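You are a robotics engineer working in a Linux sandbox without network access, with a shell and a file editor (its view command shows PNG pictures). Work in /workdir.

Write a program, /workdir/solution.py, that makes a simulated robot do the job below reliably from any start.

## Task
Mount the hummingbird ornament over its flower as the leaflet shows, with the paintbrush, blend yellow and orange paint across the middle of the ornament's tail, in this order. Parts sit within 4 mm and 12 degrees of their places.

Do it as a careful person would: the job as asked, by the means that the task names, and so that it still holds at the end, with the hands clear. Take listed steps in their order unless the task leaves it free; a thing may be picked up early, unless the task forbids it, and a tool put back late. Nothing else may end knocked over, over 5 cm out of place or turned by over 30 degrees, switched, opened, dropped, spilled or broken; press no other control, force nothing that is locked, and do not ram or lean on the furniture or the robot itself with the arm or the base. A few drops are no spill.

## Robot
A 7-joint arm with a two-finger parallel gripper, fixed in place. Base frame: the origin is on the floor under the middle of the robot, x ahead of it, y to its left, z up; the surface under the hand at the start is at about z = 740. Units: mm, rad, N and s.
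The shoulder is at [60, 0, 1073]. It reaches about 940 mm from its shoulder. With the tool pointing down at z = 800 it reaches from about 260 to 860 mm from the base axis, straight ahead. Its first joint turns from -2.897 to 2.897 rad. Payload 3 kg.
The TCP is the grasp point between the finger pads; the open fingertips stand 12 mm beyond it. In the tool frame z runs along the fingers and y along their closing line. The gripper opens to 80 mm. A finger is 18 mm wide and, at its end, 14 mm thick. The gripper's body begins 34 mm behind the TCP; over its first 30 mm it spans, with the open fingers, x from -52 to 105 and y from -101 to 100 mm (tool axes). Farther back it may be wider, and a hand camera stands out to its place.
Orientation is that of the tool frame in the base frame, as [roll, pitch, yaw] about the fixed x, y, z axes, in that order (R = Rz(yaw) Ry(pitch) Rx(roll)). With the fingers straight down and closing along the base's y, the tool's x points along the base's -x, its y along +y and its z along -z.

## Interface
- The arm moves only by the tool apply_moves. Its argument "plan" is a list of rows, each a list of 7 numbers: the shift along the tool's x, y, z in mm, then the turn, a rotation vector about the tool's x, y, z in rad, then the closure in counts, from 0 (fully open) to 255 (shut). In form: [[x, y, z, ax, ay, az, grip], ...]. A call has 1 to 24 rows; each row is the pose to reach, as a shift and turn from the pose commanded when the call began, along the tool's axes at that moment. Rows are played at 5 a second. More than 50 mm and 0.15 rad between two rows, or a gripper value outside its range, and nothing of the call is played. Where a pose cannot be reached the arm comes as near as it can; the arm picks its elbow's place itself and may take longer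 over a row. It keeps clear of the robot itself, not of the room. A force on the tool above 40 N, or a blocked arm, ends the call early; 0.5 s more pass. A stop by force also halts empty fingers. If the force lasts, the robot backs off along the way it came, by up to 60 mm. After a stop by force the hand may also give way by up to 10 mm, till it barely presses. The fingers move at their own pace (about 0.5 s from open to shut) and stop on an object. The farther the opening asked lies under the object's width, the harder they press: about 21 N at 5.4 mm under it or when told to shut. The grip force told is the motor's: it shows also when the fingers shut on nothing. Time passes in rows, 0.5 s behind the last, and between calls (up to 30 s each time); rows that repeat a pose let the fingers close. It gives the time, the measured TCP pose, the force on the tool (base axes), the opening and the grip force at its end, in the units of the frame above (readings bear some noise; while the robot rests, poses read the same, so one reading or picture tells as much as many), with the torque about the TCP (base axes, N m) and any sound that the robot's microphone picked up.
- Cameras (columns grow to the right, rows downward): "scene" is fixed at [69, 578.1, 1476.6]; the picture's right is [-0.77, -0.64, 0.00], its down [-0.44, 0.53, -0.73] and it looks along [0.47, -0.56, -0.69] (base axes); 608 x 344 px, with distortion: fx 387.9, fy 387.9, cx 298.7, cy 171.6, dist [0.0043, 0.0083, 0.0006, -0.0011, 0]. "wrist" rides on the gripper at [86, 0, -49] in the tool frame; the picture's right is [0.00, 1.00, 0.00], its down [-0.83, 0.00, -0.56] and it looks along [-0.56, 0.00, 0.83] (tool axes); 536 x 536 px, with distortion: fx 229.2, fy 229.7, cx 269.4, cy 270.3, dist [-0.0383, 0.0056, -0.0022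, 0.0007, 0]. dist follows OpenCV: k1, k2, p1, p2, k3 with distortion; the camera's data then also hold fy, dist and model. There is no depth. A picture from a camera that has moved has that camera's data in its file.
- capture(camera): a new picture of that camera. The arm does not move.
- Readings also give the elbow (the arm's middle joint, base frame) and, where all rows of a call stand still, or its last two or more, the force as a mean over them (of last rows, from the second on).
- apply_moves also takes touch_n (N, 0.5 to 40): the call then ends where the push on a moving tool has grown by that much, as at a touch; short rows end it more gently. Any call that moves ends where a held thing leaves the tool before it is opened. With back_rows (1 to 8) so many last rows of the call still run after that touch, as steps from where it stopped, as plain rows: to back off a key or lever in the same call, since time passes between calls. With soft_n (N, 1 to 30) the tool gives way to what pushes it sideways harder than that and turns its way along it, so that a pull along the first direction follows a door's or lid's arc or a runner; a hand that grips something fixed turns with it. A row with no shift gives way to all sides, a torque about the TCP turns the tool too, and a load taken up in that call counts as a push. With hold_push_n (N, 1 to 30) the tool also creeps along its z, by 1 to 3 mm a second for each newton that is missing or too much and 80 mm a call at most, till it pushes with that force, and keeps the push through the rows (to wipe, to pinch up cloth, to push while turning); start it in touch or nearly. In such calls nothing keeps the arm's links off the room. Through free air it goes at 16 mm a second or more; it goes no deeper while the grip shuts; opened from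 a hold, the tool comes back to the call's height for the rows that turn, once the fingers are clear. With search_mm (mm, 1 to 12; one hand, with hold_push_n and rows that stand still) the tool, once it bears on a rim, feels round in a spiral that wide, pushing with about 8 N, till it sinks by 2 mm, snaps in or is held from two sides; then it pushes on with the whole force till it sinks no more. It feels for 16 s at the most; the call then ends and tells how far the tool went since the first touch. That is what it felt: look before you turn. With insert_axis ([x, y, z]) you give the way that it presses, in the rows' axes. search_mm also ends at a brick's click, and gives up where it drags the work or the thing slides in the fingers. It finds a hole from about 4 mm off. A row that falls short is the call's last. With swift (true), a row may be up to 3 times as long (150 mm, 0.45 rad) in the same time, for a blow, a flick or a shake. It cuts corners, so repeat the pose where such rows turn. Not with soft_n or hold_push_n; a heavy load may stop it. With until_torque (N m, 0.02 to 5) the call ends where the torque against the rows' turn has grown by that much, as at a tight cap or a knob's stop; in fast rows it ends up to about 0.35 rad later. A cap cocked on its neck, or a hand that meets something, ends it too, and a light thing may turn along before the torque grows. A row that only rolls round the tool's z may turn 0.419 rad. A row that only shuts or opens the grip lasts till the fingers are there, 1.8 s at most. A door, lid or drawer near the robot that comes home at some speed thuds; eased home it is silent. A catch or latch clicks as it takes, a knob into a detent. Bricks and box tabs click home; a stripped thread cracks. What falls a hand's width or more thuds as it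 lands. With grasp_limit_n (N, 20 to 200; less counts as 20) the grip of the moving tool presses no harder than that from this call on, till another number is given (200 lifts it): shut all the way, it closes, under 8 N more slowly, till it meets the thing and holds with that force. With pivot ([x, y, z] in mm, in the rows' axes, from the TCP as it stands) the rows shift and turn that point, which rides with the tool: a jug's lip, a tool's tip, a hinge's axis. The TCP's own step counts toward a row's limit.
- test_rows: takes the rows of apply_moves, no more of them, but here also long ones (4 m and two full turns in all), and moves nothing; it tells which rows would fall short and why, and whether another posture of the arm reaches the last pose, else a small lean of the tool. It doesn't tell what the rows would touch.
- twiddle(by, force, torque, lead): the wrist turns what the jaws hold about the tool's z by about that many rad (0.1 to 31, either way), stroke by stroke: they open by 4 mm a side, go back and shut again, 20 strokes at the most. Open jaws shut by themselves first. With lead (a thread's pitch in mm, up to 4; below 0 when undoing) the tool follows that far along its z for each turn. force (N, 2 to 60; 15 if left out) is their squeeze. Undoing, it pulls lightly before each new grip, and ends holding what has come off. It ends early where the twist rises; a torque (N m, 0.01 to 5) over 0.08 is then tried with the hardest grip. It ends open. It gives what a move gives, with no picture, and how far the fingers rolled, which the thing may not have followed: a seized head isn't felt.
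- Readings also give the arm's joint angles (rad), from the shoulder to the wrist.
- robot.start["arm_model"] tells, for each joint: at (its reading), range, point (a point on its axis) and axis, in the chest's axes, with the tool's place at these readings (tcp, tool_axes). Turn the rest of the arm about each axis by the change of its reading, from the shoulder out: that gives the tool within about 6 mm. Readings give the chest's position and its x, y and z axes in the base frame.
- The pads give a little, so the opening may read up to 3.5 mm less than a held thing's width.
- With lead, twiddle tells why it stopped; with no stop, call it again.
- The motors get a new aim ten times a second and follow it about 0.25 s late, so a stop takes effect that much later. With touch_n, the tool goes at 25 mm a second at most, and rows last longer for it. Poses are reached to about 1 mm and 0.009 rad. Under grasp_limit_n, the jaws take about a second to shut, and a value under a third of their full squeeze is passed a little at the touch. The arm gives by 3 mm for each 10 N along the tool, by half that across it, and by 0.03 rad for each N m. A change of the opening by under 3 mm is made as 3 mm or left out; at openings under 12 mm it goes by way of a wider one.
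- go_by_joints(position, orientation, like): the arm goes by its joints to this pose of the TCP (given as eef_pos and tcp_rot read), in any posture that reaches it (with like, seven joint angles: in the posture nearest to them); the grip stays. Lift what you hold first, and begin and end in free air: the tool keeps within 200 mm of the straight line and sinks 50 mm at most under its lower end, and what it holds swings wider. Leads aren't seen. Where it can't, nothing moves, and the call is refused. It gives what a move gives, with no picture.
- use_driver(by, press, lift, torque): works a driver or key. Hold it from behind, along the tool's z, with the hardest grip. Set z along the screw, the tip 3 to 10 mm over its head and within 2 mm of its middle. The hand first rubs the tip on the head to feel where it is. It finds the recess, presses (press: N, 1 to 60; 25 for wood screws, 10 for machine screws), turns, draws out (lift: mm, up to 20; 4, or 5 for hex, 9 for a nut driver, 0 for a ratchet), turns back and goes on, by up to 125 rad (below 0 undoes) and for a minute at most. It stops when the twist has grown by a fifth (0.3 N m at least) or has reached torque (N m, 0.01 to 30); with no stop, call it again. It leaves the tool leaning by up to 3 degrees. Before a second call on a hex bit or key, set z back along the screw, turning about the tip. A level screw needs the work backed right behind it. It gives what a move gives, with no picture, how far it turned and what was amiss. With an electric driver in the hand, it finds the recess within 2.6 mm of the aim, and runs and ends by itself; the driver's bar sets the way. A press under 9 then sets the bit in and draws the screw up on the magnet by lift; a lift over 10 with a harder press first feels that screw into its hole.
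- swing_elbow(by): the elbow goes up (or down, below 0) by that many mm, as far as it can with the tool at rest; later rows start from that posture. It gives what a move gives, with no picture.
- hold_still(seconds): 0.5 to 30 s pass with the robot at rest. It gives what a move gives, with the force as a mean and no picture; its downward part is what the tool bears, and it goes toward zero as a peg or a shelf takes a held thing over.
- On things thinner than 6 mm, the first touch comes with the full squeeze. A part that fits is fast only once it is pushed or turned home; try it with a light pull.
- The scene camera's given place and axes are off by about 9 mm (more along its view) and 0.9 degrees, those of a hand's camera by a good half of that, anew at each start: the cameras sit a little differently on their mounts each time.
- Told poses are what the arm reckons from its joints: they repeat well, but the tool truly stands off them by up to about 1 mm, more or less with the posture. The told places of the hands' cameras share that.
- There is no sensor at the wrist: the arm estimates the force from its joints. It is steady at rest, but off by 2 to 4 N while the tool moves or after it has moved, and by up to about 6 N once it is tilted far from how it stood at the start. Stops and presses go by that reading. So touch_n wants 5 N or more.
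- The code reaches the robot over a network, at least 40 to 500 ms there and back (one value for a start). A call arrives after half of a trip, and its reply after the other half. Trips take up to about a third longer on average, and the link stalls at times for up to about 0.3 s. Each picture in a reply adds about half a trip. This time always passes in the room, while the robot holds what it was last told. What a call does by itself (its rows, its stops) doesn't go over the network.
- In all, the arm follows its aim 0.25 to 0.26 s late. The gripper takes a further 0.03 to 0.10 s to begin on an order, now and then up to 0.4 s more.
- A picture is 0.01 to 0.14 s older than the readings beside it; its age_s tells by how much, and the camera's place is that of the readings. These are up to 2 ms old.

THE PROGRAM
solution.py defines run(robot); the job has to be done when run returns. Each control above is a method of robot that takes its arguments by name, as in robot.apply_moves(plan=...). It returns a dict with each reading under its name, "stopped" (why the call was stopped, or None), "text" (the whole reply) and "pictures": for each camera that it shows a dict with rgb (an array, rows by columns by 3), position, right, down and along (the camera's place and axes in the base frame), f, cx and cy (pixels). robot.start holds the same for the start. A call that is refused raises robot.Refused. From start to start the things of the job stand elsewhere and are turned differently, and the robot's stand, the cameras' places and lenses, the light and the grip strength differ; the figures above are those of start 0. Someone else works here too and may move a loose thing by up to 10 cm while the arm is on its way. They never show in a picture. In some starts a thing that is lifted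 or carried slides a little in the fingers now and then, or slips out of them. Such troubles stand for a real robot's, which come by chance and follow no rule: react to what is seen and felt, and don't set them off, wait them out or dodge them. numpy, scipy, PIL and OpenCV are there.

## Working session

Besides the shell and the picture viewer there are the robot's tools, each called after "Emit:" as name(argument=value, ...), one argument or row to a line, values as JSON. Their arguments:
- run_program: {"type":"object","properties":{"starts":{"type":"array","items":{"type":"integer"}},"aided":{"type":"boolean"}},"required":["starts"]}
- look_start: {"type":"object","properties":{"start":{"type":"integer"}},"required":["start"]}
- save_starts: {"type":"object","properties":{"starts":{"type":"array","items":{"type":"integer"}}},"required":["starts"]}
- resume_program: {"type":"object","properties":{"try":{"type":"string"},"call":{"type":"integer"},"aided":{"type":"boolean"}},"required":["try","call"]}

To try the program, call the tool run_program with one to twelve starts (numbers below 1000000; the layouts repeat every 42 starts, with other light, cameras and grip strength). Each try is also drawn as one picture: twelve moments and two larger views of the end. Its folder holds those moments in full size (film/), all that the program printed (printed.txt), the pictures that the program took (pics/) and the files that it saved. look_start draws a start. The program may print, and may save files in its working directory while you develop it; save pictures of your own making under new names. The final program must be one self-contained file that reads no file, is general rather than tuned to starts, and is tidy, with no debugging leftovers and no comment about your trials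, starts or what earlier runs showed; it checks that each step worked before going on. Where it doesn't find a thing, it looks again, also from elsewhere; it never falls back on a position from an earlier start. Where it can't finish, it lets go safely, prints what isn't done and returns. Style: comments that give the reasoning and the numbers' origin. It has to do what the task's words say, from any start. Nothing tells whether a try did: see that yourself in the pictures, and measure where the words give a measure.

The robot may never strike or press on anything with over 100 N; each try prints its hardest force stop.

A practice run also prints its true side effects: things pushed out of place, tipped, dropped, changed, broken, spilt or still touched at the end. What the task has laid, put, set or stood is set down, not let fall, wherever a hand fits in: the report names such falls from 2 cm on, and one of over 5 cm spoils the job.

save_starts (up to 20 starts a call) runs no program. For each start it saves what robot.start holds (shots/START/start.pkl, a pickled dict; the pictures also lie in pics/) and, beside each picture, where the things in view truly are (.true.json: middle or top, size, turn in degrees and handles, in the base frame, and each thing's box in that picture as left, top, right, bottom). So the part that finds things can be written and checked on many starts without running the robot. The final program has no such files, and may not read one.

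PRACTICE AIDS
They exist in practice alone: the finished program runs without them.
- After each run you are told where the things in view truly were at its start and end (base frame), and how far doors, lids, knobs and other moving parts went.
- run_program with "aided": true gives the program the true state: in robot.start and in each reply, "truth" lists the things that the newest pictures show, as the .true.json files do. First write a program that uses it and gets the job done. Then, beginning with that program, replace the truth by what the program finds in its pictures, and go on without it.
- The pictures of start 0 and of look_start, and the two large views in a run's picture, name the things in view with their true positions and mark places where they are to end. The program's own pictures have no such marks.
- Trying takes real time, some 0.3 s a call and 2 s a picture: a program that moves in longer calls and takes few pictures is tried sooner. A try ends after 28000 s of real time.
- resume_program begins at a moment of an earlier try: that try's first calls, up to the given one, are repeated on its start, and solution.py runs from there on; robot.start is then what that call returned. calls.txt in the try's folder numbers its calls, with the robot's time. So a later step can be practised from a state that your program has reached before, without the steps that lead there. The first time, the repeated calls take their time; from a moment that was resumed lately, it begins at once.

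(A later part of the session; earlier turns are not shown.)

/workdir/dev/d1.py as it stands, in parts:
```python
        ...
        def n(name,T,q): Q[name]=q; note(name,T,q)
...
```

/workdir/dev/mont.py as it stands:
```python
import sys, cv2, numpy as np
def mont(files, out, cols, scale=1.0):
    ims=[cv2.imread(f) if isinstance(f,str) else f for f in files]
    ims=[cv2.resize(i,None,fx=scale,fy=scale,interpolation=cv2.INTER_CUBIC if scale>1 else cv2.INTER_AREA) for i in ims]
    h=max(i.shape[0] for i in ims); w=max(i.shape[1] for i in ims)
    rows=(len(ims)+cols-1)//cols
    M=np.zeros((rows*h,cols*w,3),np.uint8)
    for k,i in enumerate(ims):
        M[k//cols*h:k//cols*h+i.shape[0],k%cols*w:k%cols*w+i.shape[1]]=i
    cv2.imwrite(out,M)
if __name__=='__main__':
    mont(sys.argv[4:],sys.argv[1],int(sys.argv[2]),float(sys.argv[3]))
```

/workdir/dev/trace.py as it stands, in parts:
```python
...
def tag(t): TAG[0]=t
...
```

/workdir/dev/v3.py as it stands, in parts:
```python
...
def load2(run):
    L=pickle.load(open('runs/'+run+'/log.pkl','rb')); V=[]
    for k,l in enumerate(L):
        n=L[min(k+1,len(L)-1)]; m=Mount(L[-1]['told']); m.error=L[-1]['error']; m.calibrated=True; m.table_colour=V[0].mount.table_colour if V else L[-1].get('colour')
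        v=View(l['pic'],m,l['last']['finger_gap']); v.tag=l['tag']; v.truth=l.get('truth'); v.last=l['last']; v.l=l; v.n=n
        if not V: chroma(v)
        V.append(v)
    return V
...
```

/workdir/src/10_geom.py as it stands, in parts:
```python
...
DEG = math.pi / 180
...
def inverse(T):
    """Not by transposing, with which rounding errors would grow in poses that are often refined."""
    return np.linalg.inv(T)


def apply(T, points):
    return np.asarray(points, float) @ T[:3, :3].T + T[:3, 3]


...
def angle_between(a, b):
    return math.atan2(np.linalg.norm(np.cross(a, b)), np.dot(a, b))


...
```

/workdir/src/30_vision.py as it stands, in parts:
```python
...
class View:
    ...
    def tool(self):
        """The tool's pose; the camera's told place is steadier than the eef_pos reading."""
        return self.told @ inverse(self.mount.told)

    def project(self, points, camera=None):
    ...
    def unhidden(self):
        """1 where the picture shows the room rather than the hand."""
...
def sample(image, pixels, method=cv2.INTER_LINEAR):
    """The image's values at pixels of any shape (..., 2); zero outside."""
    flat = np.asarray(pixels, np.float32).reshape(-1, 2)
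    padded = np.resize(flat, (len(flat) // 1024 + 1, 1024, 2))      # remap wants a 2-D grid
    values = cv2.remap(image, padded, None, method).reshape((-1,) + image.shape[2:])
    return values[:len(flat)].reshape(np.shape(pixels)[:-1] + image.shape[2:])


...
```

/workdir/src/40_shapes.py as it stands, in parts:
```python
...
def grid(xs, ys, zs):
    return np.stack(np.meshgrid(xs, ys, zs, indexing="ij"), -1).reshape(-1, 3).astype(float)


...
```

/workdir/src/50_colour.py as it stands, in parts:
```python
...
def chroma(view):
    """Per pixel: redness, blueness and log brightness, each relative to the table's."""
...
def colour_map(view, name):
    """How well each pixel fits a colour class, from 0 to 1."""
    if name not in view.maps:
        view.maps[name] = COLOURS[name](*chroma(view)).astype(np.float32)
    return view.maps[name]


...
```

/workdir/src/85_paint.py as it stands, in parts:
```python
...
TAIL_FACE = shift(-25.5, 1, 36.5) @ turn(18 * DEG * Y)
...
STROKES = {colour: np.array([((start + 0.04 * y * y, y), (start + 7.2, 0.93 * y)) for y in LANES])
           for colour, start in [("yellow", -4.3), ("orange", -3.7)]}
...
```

```bash
cd /workdir && awk '/^PAINT/{f=1} f' runs/023_start10/printed.txt | cut -c1-190 | head -130
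```

```text
PAINT yellow # 288
    sight bird p103 0.80 [0.69, -0.95, -0.34] [-0.9, -0.5, -0.2] truth d[0.3, -1.4, 0.6] yaw-10.0 tilt0 z[816.0, 882.0]
    sight flower p104 0.85 [0.53, -0.75, -0.2] [0.8, 2.4, 0.4] truth d[-0.1, -0.8, 0.2] yaw-10.0 tilt3 z[799.0, 831.0]
    sight upper leaf p105 0.80 [-0.21, 0.08, -0.4] [-0.8, 0.5, -3.6] truth d[-2.0, 1.1, 1.0] yaw-100.0 tilt5 z[769.0, 787.0]
    PLINTH True [0.67, 1.54, 0.0] [0.0, 0.0, 0.1]
    sight lower leaf p106 0.98 [0.13, -0.08, -0.41] [0.9, -0.1, -0.4] truth d[-0.0, -0.2, 0.2] yaw-10.0 tilt0 z[760.0, 773.0]
    sight bird p108 0.77 [0.29, -0.82, -0.98] [-0.5, -1.4, 0.4] truth d[0.3, 0.1, 0.1] yaw-10.0 tilt0 z[816.0, 882.0]
found dish p111 [520.0, -114.0, 744.0] tilt 0 truth d[1.2, 0.8, -0.5] yaw19.0 tilt0 z[740.0, 749.0]
found brush p113 [543.0, -70.0, 751.0] tilt 7 truth d[1.0, 0.9, -1.7] yaw48.0 tilt6 z[738.0, 768.0]
  take brush #309 at [-15.9, 0.0, 10.8] z [0.17, 0.0, -0.98] y [0.0, -1.0, 0.0]
    #316 1 {'grasp_limit_n': 25.0} -> z759.7 gap7.8 F[0.8, -1.2, -1.1] 
DEV DROP brush #318 from [484.0, -80.0, 807.0]
Could not paint the tail yellow: the arm was stopped on its way.
PAINT yellow # 321
    sight bird p116 0.93 [0.14, -0.16, -0.9] [0.1, -1.5, -0.4] truth d[0.4, -0.6, 0.3] yaw-10.0 tilt0 z[816.0, 882.0]
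    sight flower p117 0.99 [0.3, -0.36, -0.42] [1.7, 2.2, -0.1] truth d[0.7, -0.1, -0.0] yaw-10.0 tilt3 z[799.0, 831.0]
    sight upper leaf p118 0.94 [-0.17, -0.1, -2.15] [-0.2, 0.9, 0.4] truth d[0.3, 1.3, -0.9] yaw-100.0 tilt5 z[769.0, 787.0]
    sight lower leaf p119 1.00 [-0.47, 0.12, -0.04] [0.4, -0.2, 0.4] truth d[-0.4, -0.4, 0.6] yaw-10.0 tilt0 z[760.0, 773.0]
    sight bird p121 0.79 [-0.39, 0.44, -0.93] [0.5, -0.1, 0.8] truth d[0.7, -0.1, 0.0] yaw-10.0 tilt0 z[816.0, 882.0]
found dish p123 [521.0, -114.0, 744.0] tilt 0 truth d[1.6, -0.2, -0.5] yaw19.0 tilt0 z[740.0, 749.0]
found brush p125 [471.0, -84.0, 754.0] tilt 6 truth d[2.6, -1.3, 0.1] yaw157.0 tilt90 z[738.0, 770.0]
  take brush #339 at [-5.4, 0.0, 9.4] z [0.34, 0.0, -0.94] y [0.0, -1.0, 0.0]
    #345 1 {'grasp_limit_n': 25.0} -> z764.8 gap8.2 F[-0.2, -0.2, -1.1] 
  hover #348 brush dir in face [0.72, -0.27, -0.64] strain 0.2
    grip p128 q0.84 [3.9, 1.9] 0.7 truth d[-0.1, 0.1, -0.4] yaw0.0 tilt90 z[750.0, 875.0] 
    grip p129 q0.75 [0.3, 0.7] 9.9 truth d[2.7, -0.0, -0.9] yaw0.0 tilt90 z[758.0, 876.0] 
  hover #354 brush dir in face [0.79, -0.01, -0.62] strain 0.0
    grip p130 q0.86 [-0.3, -1.4] -5.5 truth d[1.1, -0.4, -0.3] yaw-10.0 tilt90 z[862.0, 1027.0] 
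    tints p130 [1.1, 1.0, 1.4, 1.1, 1.0, 1.2, 0.7] coats [0.0, 0.0, 0.0, 0.0, 0.0, 0.0, 0.0]
    grip p131 q0.89 [-0.6, -0.2] 1.5 truth d[1.6, -0.6, 0.8] yaw-10.0 tilt90 z[868.0, 1019.0] 
    tints p131 [3.4, 3.5, 2.7, 3.5, 4.9, 2.5, 2.8] coats [0.0, 0.0, 0.0, 0.0, 0.0, 0.0, 0.0]
  hover #366 brush dir in face [0.79, -0.3, -0.53] strain 0.2
    grip p132 q0.81 [1.0, 1.1] 0.6 truth d[0.3, -0.0, -0.1] yaw0.0 tilt90 z[753.0, 858.0] 
    grip p133 q0.70 [1.4, -1.8] 5.7 truth d[3.8, -0.7, 1.9] yaw0.0 tilt90 z[758.0, 854.0] 
  hover #372 brush dir in face [0.79, -0.01, -0.62] strain 0.0
    grip p134 q0.86 [-1.7, 1.2] -2.2 truth d[1.3, -0.8, -0.1] yaw-10.0 tilt90 z[864.0, 1022.0] 
    tints p134 [4.3, 2.6, 3.6, 3.4, 5.3, 2.7, 2.9] coats [2.3, 2.3, 1.0, 2.1, 3.0, 1.2, 0.5]
    grip p135 q0.89 [-1.0, 0.9] 4.0 truth d[1.2, -0.0, 0.4] yaw-10.0 tilt90 z[868.0, 1016.0] 
    tints p135 [3.6, 2.2, 2.8, 2.7, 5.7, 3.3, 4.4] coats [2.3, 2.3, 1.0, 2.1, 3.0, 1.2, 0.5]
  hover #380 brush dir in face [0.83, -0.16, -0.53] strain 0.5
    grip p136 q0.73 [-0.1, 0.2] 0.2 truth d[1.1, 0.2, 1.0] yaw10.0 tilt90 z[754.0, 859.0] 
    grip p137 q0.77 [-0.8, 1.3] 4.9 truth d[1.2, 0.6, 0.3] yaw10.0 tilt90 z[759.0, 853.0] 
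  hover #386 brush dir in face [0.79, -0.01, -0.62] strain 0.0
    grip p138 q0.80 [0.3, 0.4] -1.0 truth d[-0.2, 0.4, 0.1] yaw-10.0 tilt90 z[864.0, 1020.0] 
    tints p138 [3.4, 2.9, 5.3, 2.6, 4.1, 2.9, 3.3] coats [1.1, 1.4, 0.7, 1.4, 3.7, 1.0, 2.9]
    grip p139 q0.84 [1.8, -1.0] 1.7 truth d[0.9, 0.3, 0.7] yaw-11.0 tilt90 z[866.0, 1018.0] 
    sight bird p140 0.83 [-0.12, -0.13, -0.98] [-0.1, -0.8, -0.5] truth d[0.9, -0.8, 0.1] yaw-11.0 tilt0 z[816.0, 883.0]
    sight flower p141 0.95 [0.67, -0.66, -0.35] [1.4, 1.4, -0.3] truth d[0.5, -0.4, 0.1] yaw-10.0 tilt3 z[799.0, 831.0]
    sight upper leaf p142 0.88 [0.04, 0.05, -0.93] [-0.9, -0.6, -1.1] truth d[-0.2, 1.2, 0.8] yaw-100.0 tilt5 z[769.0, 787.0]
    sight lower leaf p143 1.01 [-0.46, 0.29, 0.08] [-0.3, -0.6, -0.6] truth d[-0.8, -0.7, 0.9] yaw-10.0 tilt0 z[760.0, 773.0]
    sight bird p145 0.77 [-0.44, -0.23, -1.44] [-0.8, -1.0, -0.2] truth d[0.8, -0.2, -0.4] yaw-11.0 tilt0 z[816.0, 883.0]
Could not paint the tail yellow: the bird was not where it had been.
PAINT yellow # 405
  hover #407 brush dir in face [0.83, -0.16, -0.53] strain 0.4
    grip p146 q0.65 [4.0, 0.2] 6.5 truth d[5.7, 0.9, -0.6] yaw10.0 tilt90 z[754.0, 858.0] 
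    grip p147 q0.63 [-1.5, -0.4] 4.2 truth d[5.4, 0.6, 0.1] yaw10.0 tilt90 z[759.0, 857.0] 
    grip p148 q0.57 [-1.5, 3.7] 7.0 truth d[3.4, 0.2, -1.3] yaw10.0 tilt90 z[760.0, 853.0] 
    grip p149 q0.63 [-0.1, -1.0] 5.2 truth d[5.0, 0.7, -1.2] yaw10.0 tilt90 z[763.0, 855.0] 
Could not paint the tail yellow: the brush does not take up the yellow paint.
PAINT yellow # 420
  hover #421 brush dir in face [0.89, 0.15, -0.42] strain 0.8
  PUT DOWN brush #423 [400.0, 375.0, 745.0] [0.0, 0.0, 0.0]
    grip p151 q0.65 [0.1, 0.3] -0.1 truth d[3.5, -0.8, 1.1] yaw0.0 tilt90 z[767.0, 780.0] 
    #428 18 {'touch_n': 5.5} -> z760.1 gap8.2 F[-0.2, -1.0, 0.8] stopped in row 18: the force on the tool changed by as much as was ask
Could not paint the tail yellow: the brush is not as it should be in the fingers.
PAINT yellow # 431
    sight bird p152 0.91 [0.03, -0.28, -1.02] [0.2, -2.1, -1.9] truth d[0.7, -0.8, 0.2] yaw-11.0 tilt0 z[816.0, 883.0]
    sight flower p153 0.93 [0.21, -0.44, -0.54] [1.7, 2.1, -0.4] truth d[0.5, -0.1, -0.1] yaw-10.0 tilt3 z[799.0, 831.0]
    sight upper leaf p154 0.87 [-0.18, 0.04, -2.08] [-0.3, 0.8, -0.1] truth d[0.3, 1.4, -0.8] yaw-100.0 tilt5 z[769.0, 787.0]
    sight lower leaf p155 0.96 [-0.33, -0.08, -0.27] [0.0, -0.7, -0.1] truth d[-0.4, -0.7, 0.5] yaw-10.0 tilt0 z[760.0, 773.0]
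    sight bird p157 0.82 [-0.43, 0.33, -0.76] [0.2, -1.1, -0.4] truth d[1.0, -0.1, 0.3] yaw-11.0 tilt0 z[816.0, 883.0]
found dish p159 [509.0, -115.0, 744.0] tilt 0 truth d[1.0, 1.3, -0.5] yaw16.0 tilt0 z[740.0, 749.0]
found brush p161 [397.0, 375.0, 745.0] tilt 2 truth d[0.8, -0.6, -0.4] yaw0.0 tilt90 z[737.0, 752.0]
  take brush #452 at [18.2, 0.0, 10.3] z [0.34, 0.0, -0.94] y [0.0, -1.0, 0.0]
    #458 1 {'grasp_limit_n': 25.0} -> z755.8 gap8.8 F[-1.5, -1.3, 0.6] 
  hover #461 brush dir in face [0.75, -0.16, -0.64] strain 0.2
    grip p164 q0.85 [-0.0, 0.2] 0.3 truth d[-0.3, 0.0, -0.9] yaw0.0 tilt90 z[755.0, 879.0] 
    grip p165 q0.84 [-0.3, -1.0] 6.0 truth d[0.5, -0.5, -1.2] yaw-1.0 tilt90 z[760.0, 873.0] 
    grip p166 q0.79 [-0.3, -1.2] 7.5 truth d[1.5, 0.1, -1.3] yaw0.0 tilt90 z[761.0, 872.0] 
    grip p167 q0.62 [-2.3, -0.6] 5.2 truth d[-0.2, -0.2, 0.2] yaw0.0 tilt90 z[761.0, 871.0] 
Could not paint the tail yellow: the brush does not take up the yellow paint.
  PUT DOWN brush #474 [548.78, -75.62, 751.24] [2.9, -6.6, 47.4]
    grip p168 q0.47 [2.5, -1.3] 0.9 truth d[2.1, 0.7, 0.9] yaw48.0 tilt90 z[769.0, 795.0] 
    #480 18 {'touch_n': 5.5} -> z763.9 gap8.8 F[-0.1, 1.5, 0.7] stopped in row 14: the force on the tool changed by as much as was ask
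found brush p170 [549.0, -74.0, 751.0] tilt 5 truth d[1.3, 1.5, -3.1] yaw48.0 tilt91 z[738.0, 770.0]
TAILPIC 171
Not done: paint the tail yellow; paint the tail orange; check the ornament
pictures 173 real 1628 robot 1027.7
```

```bash
cd /workdir && python3 dev/v3.py 023_start10 128r,129r,146r,147r,148r,149r,164r,165r,167r 130 1.5 3 140
```

```text
(no output)
```

View /workdir/dev/a.png

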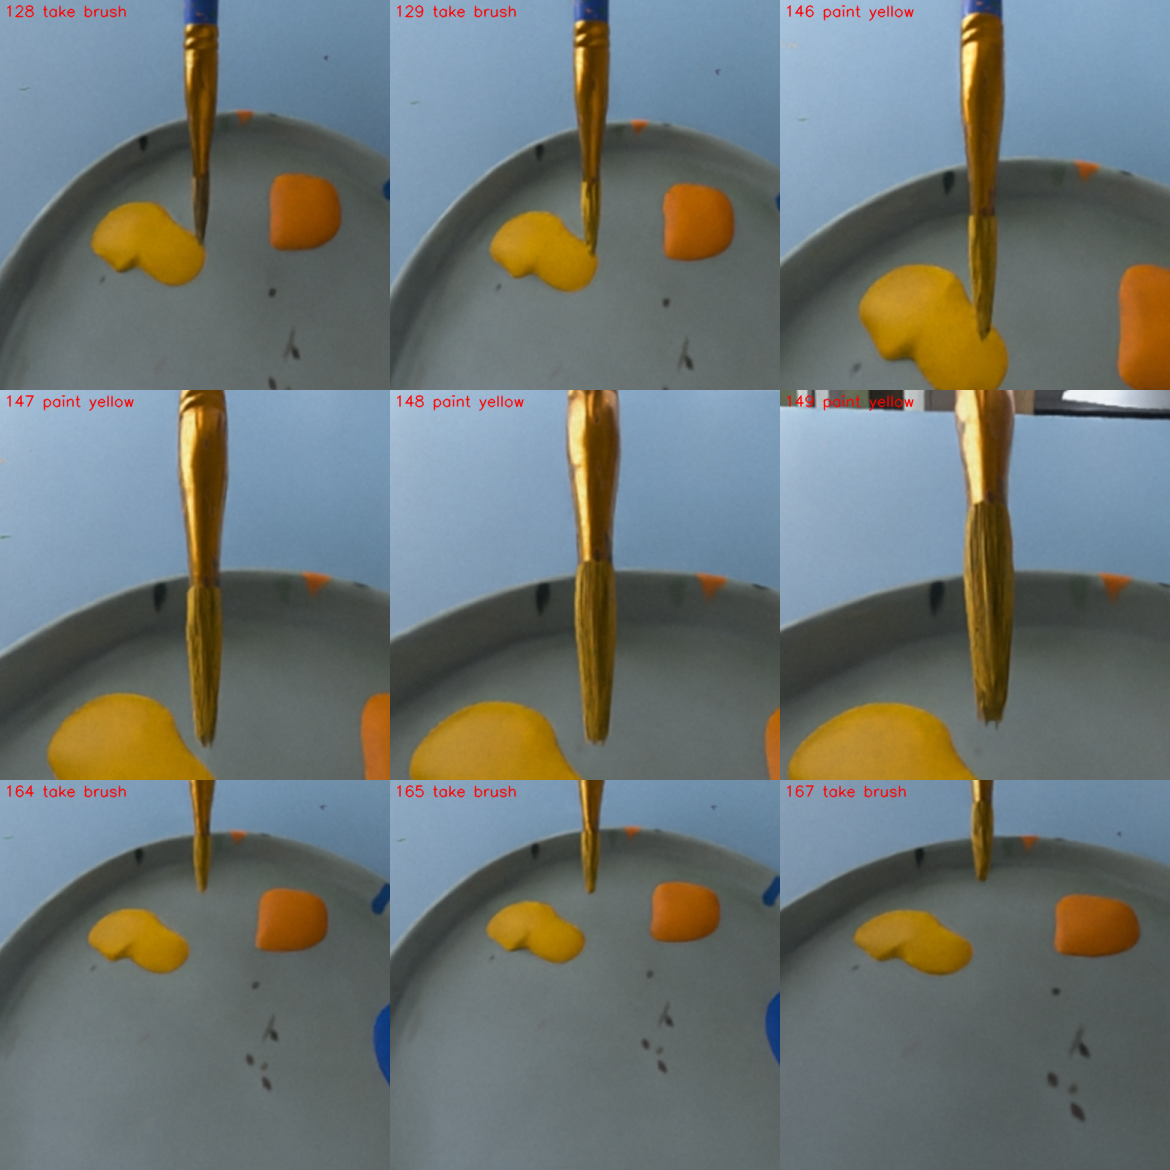

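```bash
cd /workdir && cat dev/ld.py | head -30; cat > dev/q4.py <<'EOF'
__name__='x'
exec(open('/workdir/dev/v3.py').read())
for run in sys.argv[1].split(','):
    V=load2(run); txt=open(f'runs/{run}/printed.txt').read()
    tints={int(m) for m in re.findall(r'tints p(\d+)',txt)}
    out=[]
    for k,v in enumerate(V):
        if v.l['held']=='brush' and v.n['held']=='brush' and v.tag.split()[0] in('take','paint'):
            P=apply(v.tool@v.n['grip'],grid(range(79,87),[-0.7,0,0.7],1))
            px=v.project(P); ok=sample(v.unhidden(),px)>0.99
            if not ok.any(): out.append(f'{k}:out'); continue
            r,g,b=np.moveaxis(sample(v.image,px[ok]),-1,0); hue=(g-b)/np.maximum(r-b,10)
            a,bb,_=[np.median(sample(np.float32(c),px[ok])) for c in chroma(v)]
            out.append(f"{k}{'t' if k in tints else ''}:h{np.median(hue):.2f} a{a:.2f} b{bb:.2f} y{sample(colour_map(v,'yellow'),px[ok]).mean():.1f} o{sample(colour_map(v,'orange'),px[ok]).mean():.1f}")
    print(run); 
    for i in range(0,min(len(out),24),4): print('  ',' | '.join(out[i:i+4]))
EOF
python3 dev/q4.py 021_start0,022_start3,023_start10,023_start30,023_start6
```

```text
import sys,pickle,glob,re,time,json
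sys.path.insert(0,'/workdir/dev')
from mont import mont
for f in sorted(glob.glob('/workdir/src/[1-8]*.py')): exec(compile(open(f).read(),f,'exec'))
np.set_printoptions(precision=2,suppress=True,linewidth=170)
def tcp(last): return pose(last['eef_pos'],Rotation.from_euler('xyz',last['tcp_rot']).as_matrix())
def loadlog(path):
    L=pickle.load(open(path+'/log.pkl','rb'))
    m=Mount(pose((86,0,-49),Rotation.from_euler('xyz',[-34.2,0,90],degrees=True).as_matrix()))
    V=[]
    for l in L:
        v=View(l['pic'],m,l['last']['finger_gap']); v.tag=l['tag']; v.truth=l.get('truth'); v.last=l['last']; V.append(v)
    return V
def truthof(V,name):
    for v in V:
        for t in v.truth or []:
            if t['name']==name: return t
def tpose(t): return shift(t['centre'][0],t['centre'][1],t['foot_top_z'][0])@turn(t['yaw']*DEG*Z)
def draw(v,items,c=None,r=90,s=3,txt=''):
    if c is None: c=v.project(apply(items[0][1],items[0][0].middle))
    x0,y0=int(c[0]-r),int(c[1]-r)
    im=cv2.warpAffine(np.ascontiguousarray(v.rgb[...,::-1]),np.float32([[s,0,-x0*s],[0,s,-y0*s]]),(int(2*r*s),)*2,flags=cv2.INTER_CUBIC)
    for k,(sh,T) in enumerate(items):
        p,n=outline(v,sh,T,spacing=2.5)
        for u in v.project(apply(T,p)): cv2.circle(im,(int(round((u[0]-x0)*s*8)),int(round((u[1]-y0)*s*8))),6,[(255,0,255),(0,255,255),(255,255,0),(0,0,255)][k%4],-1,cv2.LINE_AA,3)
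    im=np.ascontiguousarray(im[::-1,::-1]); cv2.putText(im,txt,(4,16),0,0.5,(0,0,255),1,cv2.LINE_AA)
    return im
def calrun(run,verbose=True):
    V=loadlog('runs/'+run); m=V[0].mount
    S=np.array([inverse(tcp(v.last))@v.told for v in V]); m.told=pose(S[:,:3,3].mean(0),Rotation.from_matrix(S[:,:3,:3]).mean().as_matrix())
021_start0
   9:h0.67 a0.42 b-0.75 y0.0 o0.0 | 10:h0.74 a0.49 b-2.18 y1.0 o0.0 | 11:h0.74 a0.50 b-1.89 y1.0 o0.0 | 12:h0.74 a0.49 b-1.92 y1.0 o0.0
   13:h0.74 a0.47 b-2.16 y1.0 o0.0 | 14:h0.74 a0.48 b-2.09 y1.0 o0.0 | 15:h0.74 a0.50 b-2.10 y1.0 o0.0 | 16:h0.74 a0.49 b-1.98 y1.0 o0.0
   17:h0.74 a0.50 b-2.20 y1.0 o0.0 | 18:h0.46 a0.87 b-1.55 y0.0 o1.0 | 19:h0.46 a0.90 b-1.65 y0.0 o1.0 | 20:h0.46 a0.88 b-1.58 y0.0 o1.0
   21:h0.48 a0.87 b-1.66 y0.0 o1.0 | 22:h0.47 a0.86 b-1.55 y0.0 o1.0 | 23:h0.45 a0.90 b-1.55 y0.0 o1.0 | 24:h0.45 a0.89 b-1.56 y0.0 o1.0
022_start3
   79:h0.59 a0.43 b-0.76 y0.1 o0.0 | 80:h0.67 a0.50 b-2.25 y1.0 o0.0 | 81t:h0.70 a0.48 b-2.02 y1.0 o0.0 | 82t:h0.69 a0.48 b-1.94 y1.0 o0.0
   83:h0.69 a0.50 b-2.28 y1.0 o0.0 | 84:h0.44 a0.86 b-1.68 y0.0 o1.0 | 85t:h0.44 a0.81 b-1.35 y0.0 o1.0 | 86t:h0.46 a0.76 b-1.26 y0.0 o1.0
023_start10
   128:h0.64 a0.43 b-0.71 y0.0 o0.0 | 129:h0.72 a0.49 b-1.82 y0.8 o0.0 | 130t:h0.70 a0.52 b-1.86 y1.0 o0.0 | 131t:h0.69 a0.54 b-1.89 y0.9 o0.0
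   132:h0.70 a0.52 b-2.20 y1.0 o0.0 | 133:h0.71 a0.50 b-2.19 y1.0 o0.0 | 134t:h0.69 a0.55 b-1.92 y1.0 o0.0 | 135t:h0.68 a0.56 b-1.93 y0.9 o0.0
   136:h0.69 a0.53 b-2.23 y1.0 o0.0 | 137:h0.71 a0.50 b-2.05 y1.0 o0.0 | 138t:h0.69 a0.55 b-2.01 y1.0 o0.0 | 139:h0.69 a0.55 b-1.95 y1.0 o0.0
   146:h0.70 a0.52 b-2.04 y0.9 o0.0 | 147:h0.70 a0.51 b-1.77 y0.8 o0.0 | 148:h0.70 a0.51 b-1.79 y0.9 o0.0 | 149:h0.69 a0.49 b-1.56 y0.9 o0.0
   150:h0.70 a0.49 b-1.66 y0.9 o0.0 | 164:h0.70 a0.51 b-2.01 y1.0 o0.0 | 165:h0.70 a0.49 b-1.72 y1.0 o0.0 | 166:h0.70 a0.49 b-1.81 y1.0 o0.0
   167:h0.69 a0.51 b-1.75 y1.0 o0.0
023_start30
   108:h0.63 a0.45 b-0.70 y0.0 o0.0 | 109:h0.72 a0.50 b-2.03 y1.0 o0.0 | 122:h0.71 a0.50 b-1.78 y1.0 o0.0 | 123:h0.71 a0.51 b-2.07 y1.0 o0.0
   124t:h0.71 a0.54 b-2.30 y1.0 o0.0 | 125t:h0.71 a0.53 b-2.27 y1.0 o0.0 | 126:h0.70 a0.53 b-2.29 y1.0 o0.0 | 127:h0.70 a0.53 b-2.36 y1.0 o0.0
   128t:h0.77 a0.46 b-1.99 y1.0 o0.0 | 129t:h0.74 a0.51 b-2.12 y1.0 o0.0 | 130:h0.69 a0.55 b-2.20 y1.0 o0.0 | 131:h0.70 a0.53 b-2.10 y1.0 o0.0
   132t:h0.73 a0.51 b-2.06 y1.0 o0.0 | 133t:h0.73 a0.50 b-1.86 y1.0 o0.0
023_start6
   84:h0.58 a0.48 b-0.74 y0.0 o0.0 | 85:h0.68 a0.54 b-2.44 y1.0 o0.0 | 100:h0.69 a0.52 b-2.30 y1.0 o0.0 | 101:h0.69 a0.52 b-2.17 y1.0 o0.0
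   102t:h0.67 a0.53 b-2.02 y1.0 o0.0 | 103t:h0.67 a0.53 b-2.04 y1.0 o0.0 | 104:h0.69 a0.51 b-2.30 y1.0 o0.0 | 105:h0.69 a0.51 b-2.22 y1.0 o0.0
   106t:h0.67 a0.53 b-2.08 y1.0 o0.0 | 107t:h0.67 a0.53 b-2.10 y1.0 o0.0 | 108:h0.68 a0.52 b-2.35 y1.0 o0.0 | 109:h0.68 a0.53 b-2.29 y1.0 o0.0
   110t:h0.67 a0.53 b-2.17 y1.0 o0.0 | 111t:h0.66 a0.54 b-2.17 y1.0 o0.0 | 118:h0.68 a0.53 b-2.30 y1.0 o0.0 | 119:h0.69 a0.52 b-2.29 y1.0 o0.0
   120t:h0.66 a0.54 b-2.19 y1.0 o0.0 | 121t:h0.66 a0.55 b-2.12 y1.0 o0.0 | 136:h0.68 a0.52 b-2.07 y1.0 o0.0 | 137:h0.68 a0.53 b-2.15 y1.0 o0.0
   138t:h0.67 a0.53 b-2.03 y1.0 o0.0 | 139t:h0.67 a0.53 b-2.07 y1.0 o0.0 | 140:h0.68 a0.52 b-2.08 y1.0 o0.0 | 141:h0.69 a0.51 b-2.19 y1.0 o0.0
```

```bash
cd /workdir && cat > dev/q5.py <<'EOF'
__name__='x'
exec(open('/workdir/dev/v3.py').read())
def hues(v,colour):
    face=v.l['poses']['bird']@TAIL_FACE
    st,en=np.swapaxes(STROKES[colour]*(0.9,0.88),0,1); P=apply(face,np.linspace(st,en,8)@[X,Y])
    r,g,b=np.moveaxis(sample(v.image,v.project(P)),-1,0)
    return (g-b)/np.maximum(r-b,10), sample(v.unhidden(),v.project(P)).mean(), angle_between(apply(inverse(v.camera),face[:3,3]),Z)/DEG
for spec in sys.argv[1:]:
    run,colour,ks=spec.split(':'); V=load2(run); ks=[int(k) for k in ks.split(',')]
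    h0,s,a=hues(V[ks[0]],colour); print(run,colour,ks[0],'base',np.median(h0,0).round(2),f'seen {s:.2f} off {a:.0f}')
    for k in ks[1:]:
        h,s,a=hues(V[k],colour); d=(h-h0)/{'yellow':0.2,'orange':-0.15}[colour]
        print('    ',k,np.percentile(d,33,0).round(1),np.percentile(d,50,0).round(1),f'seen {s:.2f} off {a:.0f}')
EOF
grep -h "tints p" runs/021_start0/printed.txt runs/020_start0/printed.txt | cut -c1-20 | tr '\n' ' '; echo
python3 dev/q5.py 022_start3:yellow:81,82 022_start3:orange:85,86 023_start30:yellow:110,124,125,128,129,132,133 023_start10:yellow:130,131,134,135,138 023_start6:yellow:86,102,103,106,107,110 021_start0:yellow:11,12,15,16 021_start0:orange:19,20,23,24
```

```text
bash:  8874 Killed                     python3 dev/q5.py 022_start3:yellow:81,82 022_start3:orange:85,86 023_start30:yellow:110,124,125,128,129,132,133 023_start10:yellow:130,131,134,135,138 023_start6:yellow:86,102,103,106,107,110 021_start0:yellow:11,12,15,16 021_start0:orange:19,20,23,24
```

```bash
cd /workdir && free -m | head -2; for s in 022_start3:yellow:81,82 022_start3:orange:85,86 023_start30:yellow:110,124,125,128,129,132,133 023_start10:yellow:130,131,134,135,138 023_start6:yellow:86,102,103,106,107,110 021_start0:yellow:11,12,15,16 021_start0:orange:19,20,23,24; do python3 dev/q5.py $s; done
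```

```text
               total        used        free      shared  buff/cache   available
Mem:            3984         242        3840          13          50        3742
022_start3 yellow 81 base [0.47 0.44 0.45 0.45 0.48 0.45 0.45] seen 1.00 off 41
     82 [1.1 1.2 1.2 1.1 1.  0.9 1. ] [1.1 1.3 1.3 1.1 1.1 0.9 1.1] seen 1.00 off 41
022_start3 orange 85 base [0.69 0.69 0.7  0.68 0.7  0.63 0.67] seen 1.00 off 42
     86 [1.1 1.1 0.9 1.  0.9 0.6 0.8] [1.1 1.2 1.  1.  0.9 0.7 0.8] seen 1.00 off 43
023_start30 yellow 110 base [0.5  0.48 0.47 0.49 0.49 0.44 0.46] seen 1.00 off 45
     124 [ 1.1  1.3  0.9  1.2  0.2  1.2 -1.2] [ 1.2  1.3  1.1  1.2  0.3  1.2 -0.1] seen 1.00 off 34
     125 [1.2 1.3 1.1 1.2 1.1 1.3 1.1] [1.2 1.3 1.2 1.3 1.1 1.4 1.2] seen 1.00 off 34
     128 [1.2 1.4 1.3 1.3 1.2 1.5 1.3] [1.2 1.4 1.3 1.3 1.2 1.5 1.4] seen 1.00 off 33
     129 [1.3 1.4 1.4 1.3 1.2 1.5 1.3] [1.3 1.4 1.4 1.3 1.2 1.5 1.4] seen 1.00 off 33
     132 [0.9 1.1 1.2 1.1 1.  1.3 1.2] [1.  1.1 1.2 1.1 1.1 1.4 1.3] seen 1.00 off 33
     133 [0.9 1.  1.  1.  1.  1.3 1.1] [0.9 1.  1.1 1.  1.  1.3 1.2] seen 1.00 off 31
023_start10 yellow 130 base [0.49 0.45 0.45 0.47 0.48 0.43 0.22] seen 1.00 off 46
     131 [1.1 1.3 1.2 1.2 1.2 1.3 1.4] [1.1 1.3 1.2 1.2 1.2 1.3 1.4] seen 1.00 off 43
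     134 [1.2 1.2 1.2 1.2 1.3 1.3 1.4] [1.2 1.2 1.3 1.3 1.3 1.3 1.4] seen 1.00 off 49
     135 [1.1 1.1 1.2 1.1 1.2 1.4 1.4] [1.1 1.2 1.3 1.1 1.2 1.4 2.6] seen 1.00 off 46
     138 [1.  1.2 1.1 1.  1.2 1.4 1.3] [1.1 1.2 1.2 1.1 1.2 1.4 2.5] seen 0.70 off 50
023_start6 yellow 86 base [0.46 0.45 0.44 0.45 0.46 0.44 0.44] seen 1.00 off 48
     102 [1.2 1.2 1.2 1.2 1.  1.2 0.8] [1.2 1.3 1.2 1.2 1.1 1.2 0.9] seen 1.00 off 38
     103 [1.1 1.2 1.3 1.2 1.1 1.3 1. ] [1.1 1.2 1.3 1.2 1.1 1.3 1.1] seen 1.00 off 38
     106 [1.1 1.2 1.2 1.2 1.  1.3 1.1] [1.2 1.2 1.3 1.2 1.  1.3 1.1] seen 1.00 off 40
     107 [1.1 1.2 1.2 1.2 1.  1.3 1.1] [1.1 1.2 1.2 1.2 1.  1.3 1.1] seen 1.00 off 40
     110 [1.1 1.2 1.3 1.1 1.  1.3 1. ] [1.1 1.2 1.3 1.1 1.  1.3 1. ] seen 1.00 off 42
021_start0 yellow 11 base [0.52 0.49 0.46 0.5  0.5  0.47 0.5 ] seen 1.00 off 39
     12 [1.  1.3 1.1 0.8 0.8 0.6 0.1] [1.2 1.3 1.3 1.  1.  0.8 0.5] seen 1.00 off 38
     15 [1.1 1.2 1.1 0.8 0.8 0.7 0.3] [1.2 1.3 1.3 1.1 1.  0.8 0.5] seen 1.00 off 38
     16 [1.  1.3 1.2 0.9 0.8 0.9 0.8] [1.1 1.3 1.3 1.1 0.9 1.1 1. ] seen 1.00 off 34
021_start0 orange 19 base [0.71 0.72 0.72 0.72 0.68 0.7  0.6 ] seen 1.00 off 33
     20 [0.7 0.7 0.8 0.6 0.8 0.4 0.5] [0.8 0.8 1.  0.7 1.  0.4 0.6] seen 1.00 off 33
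     23 [1.  1.1 1.1 0.8 0.9 0.6 0.6] [1.2 1.1 1.3 0.9 1.2 0.7 0.8] seen 1.00 off 32
     24 [1.  1.  1.2 1.1 0.9 1.  0.7] [1.2 1.2 1.4 1.3 1.2 1.1 0.9] seen 1.00 off 32
```

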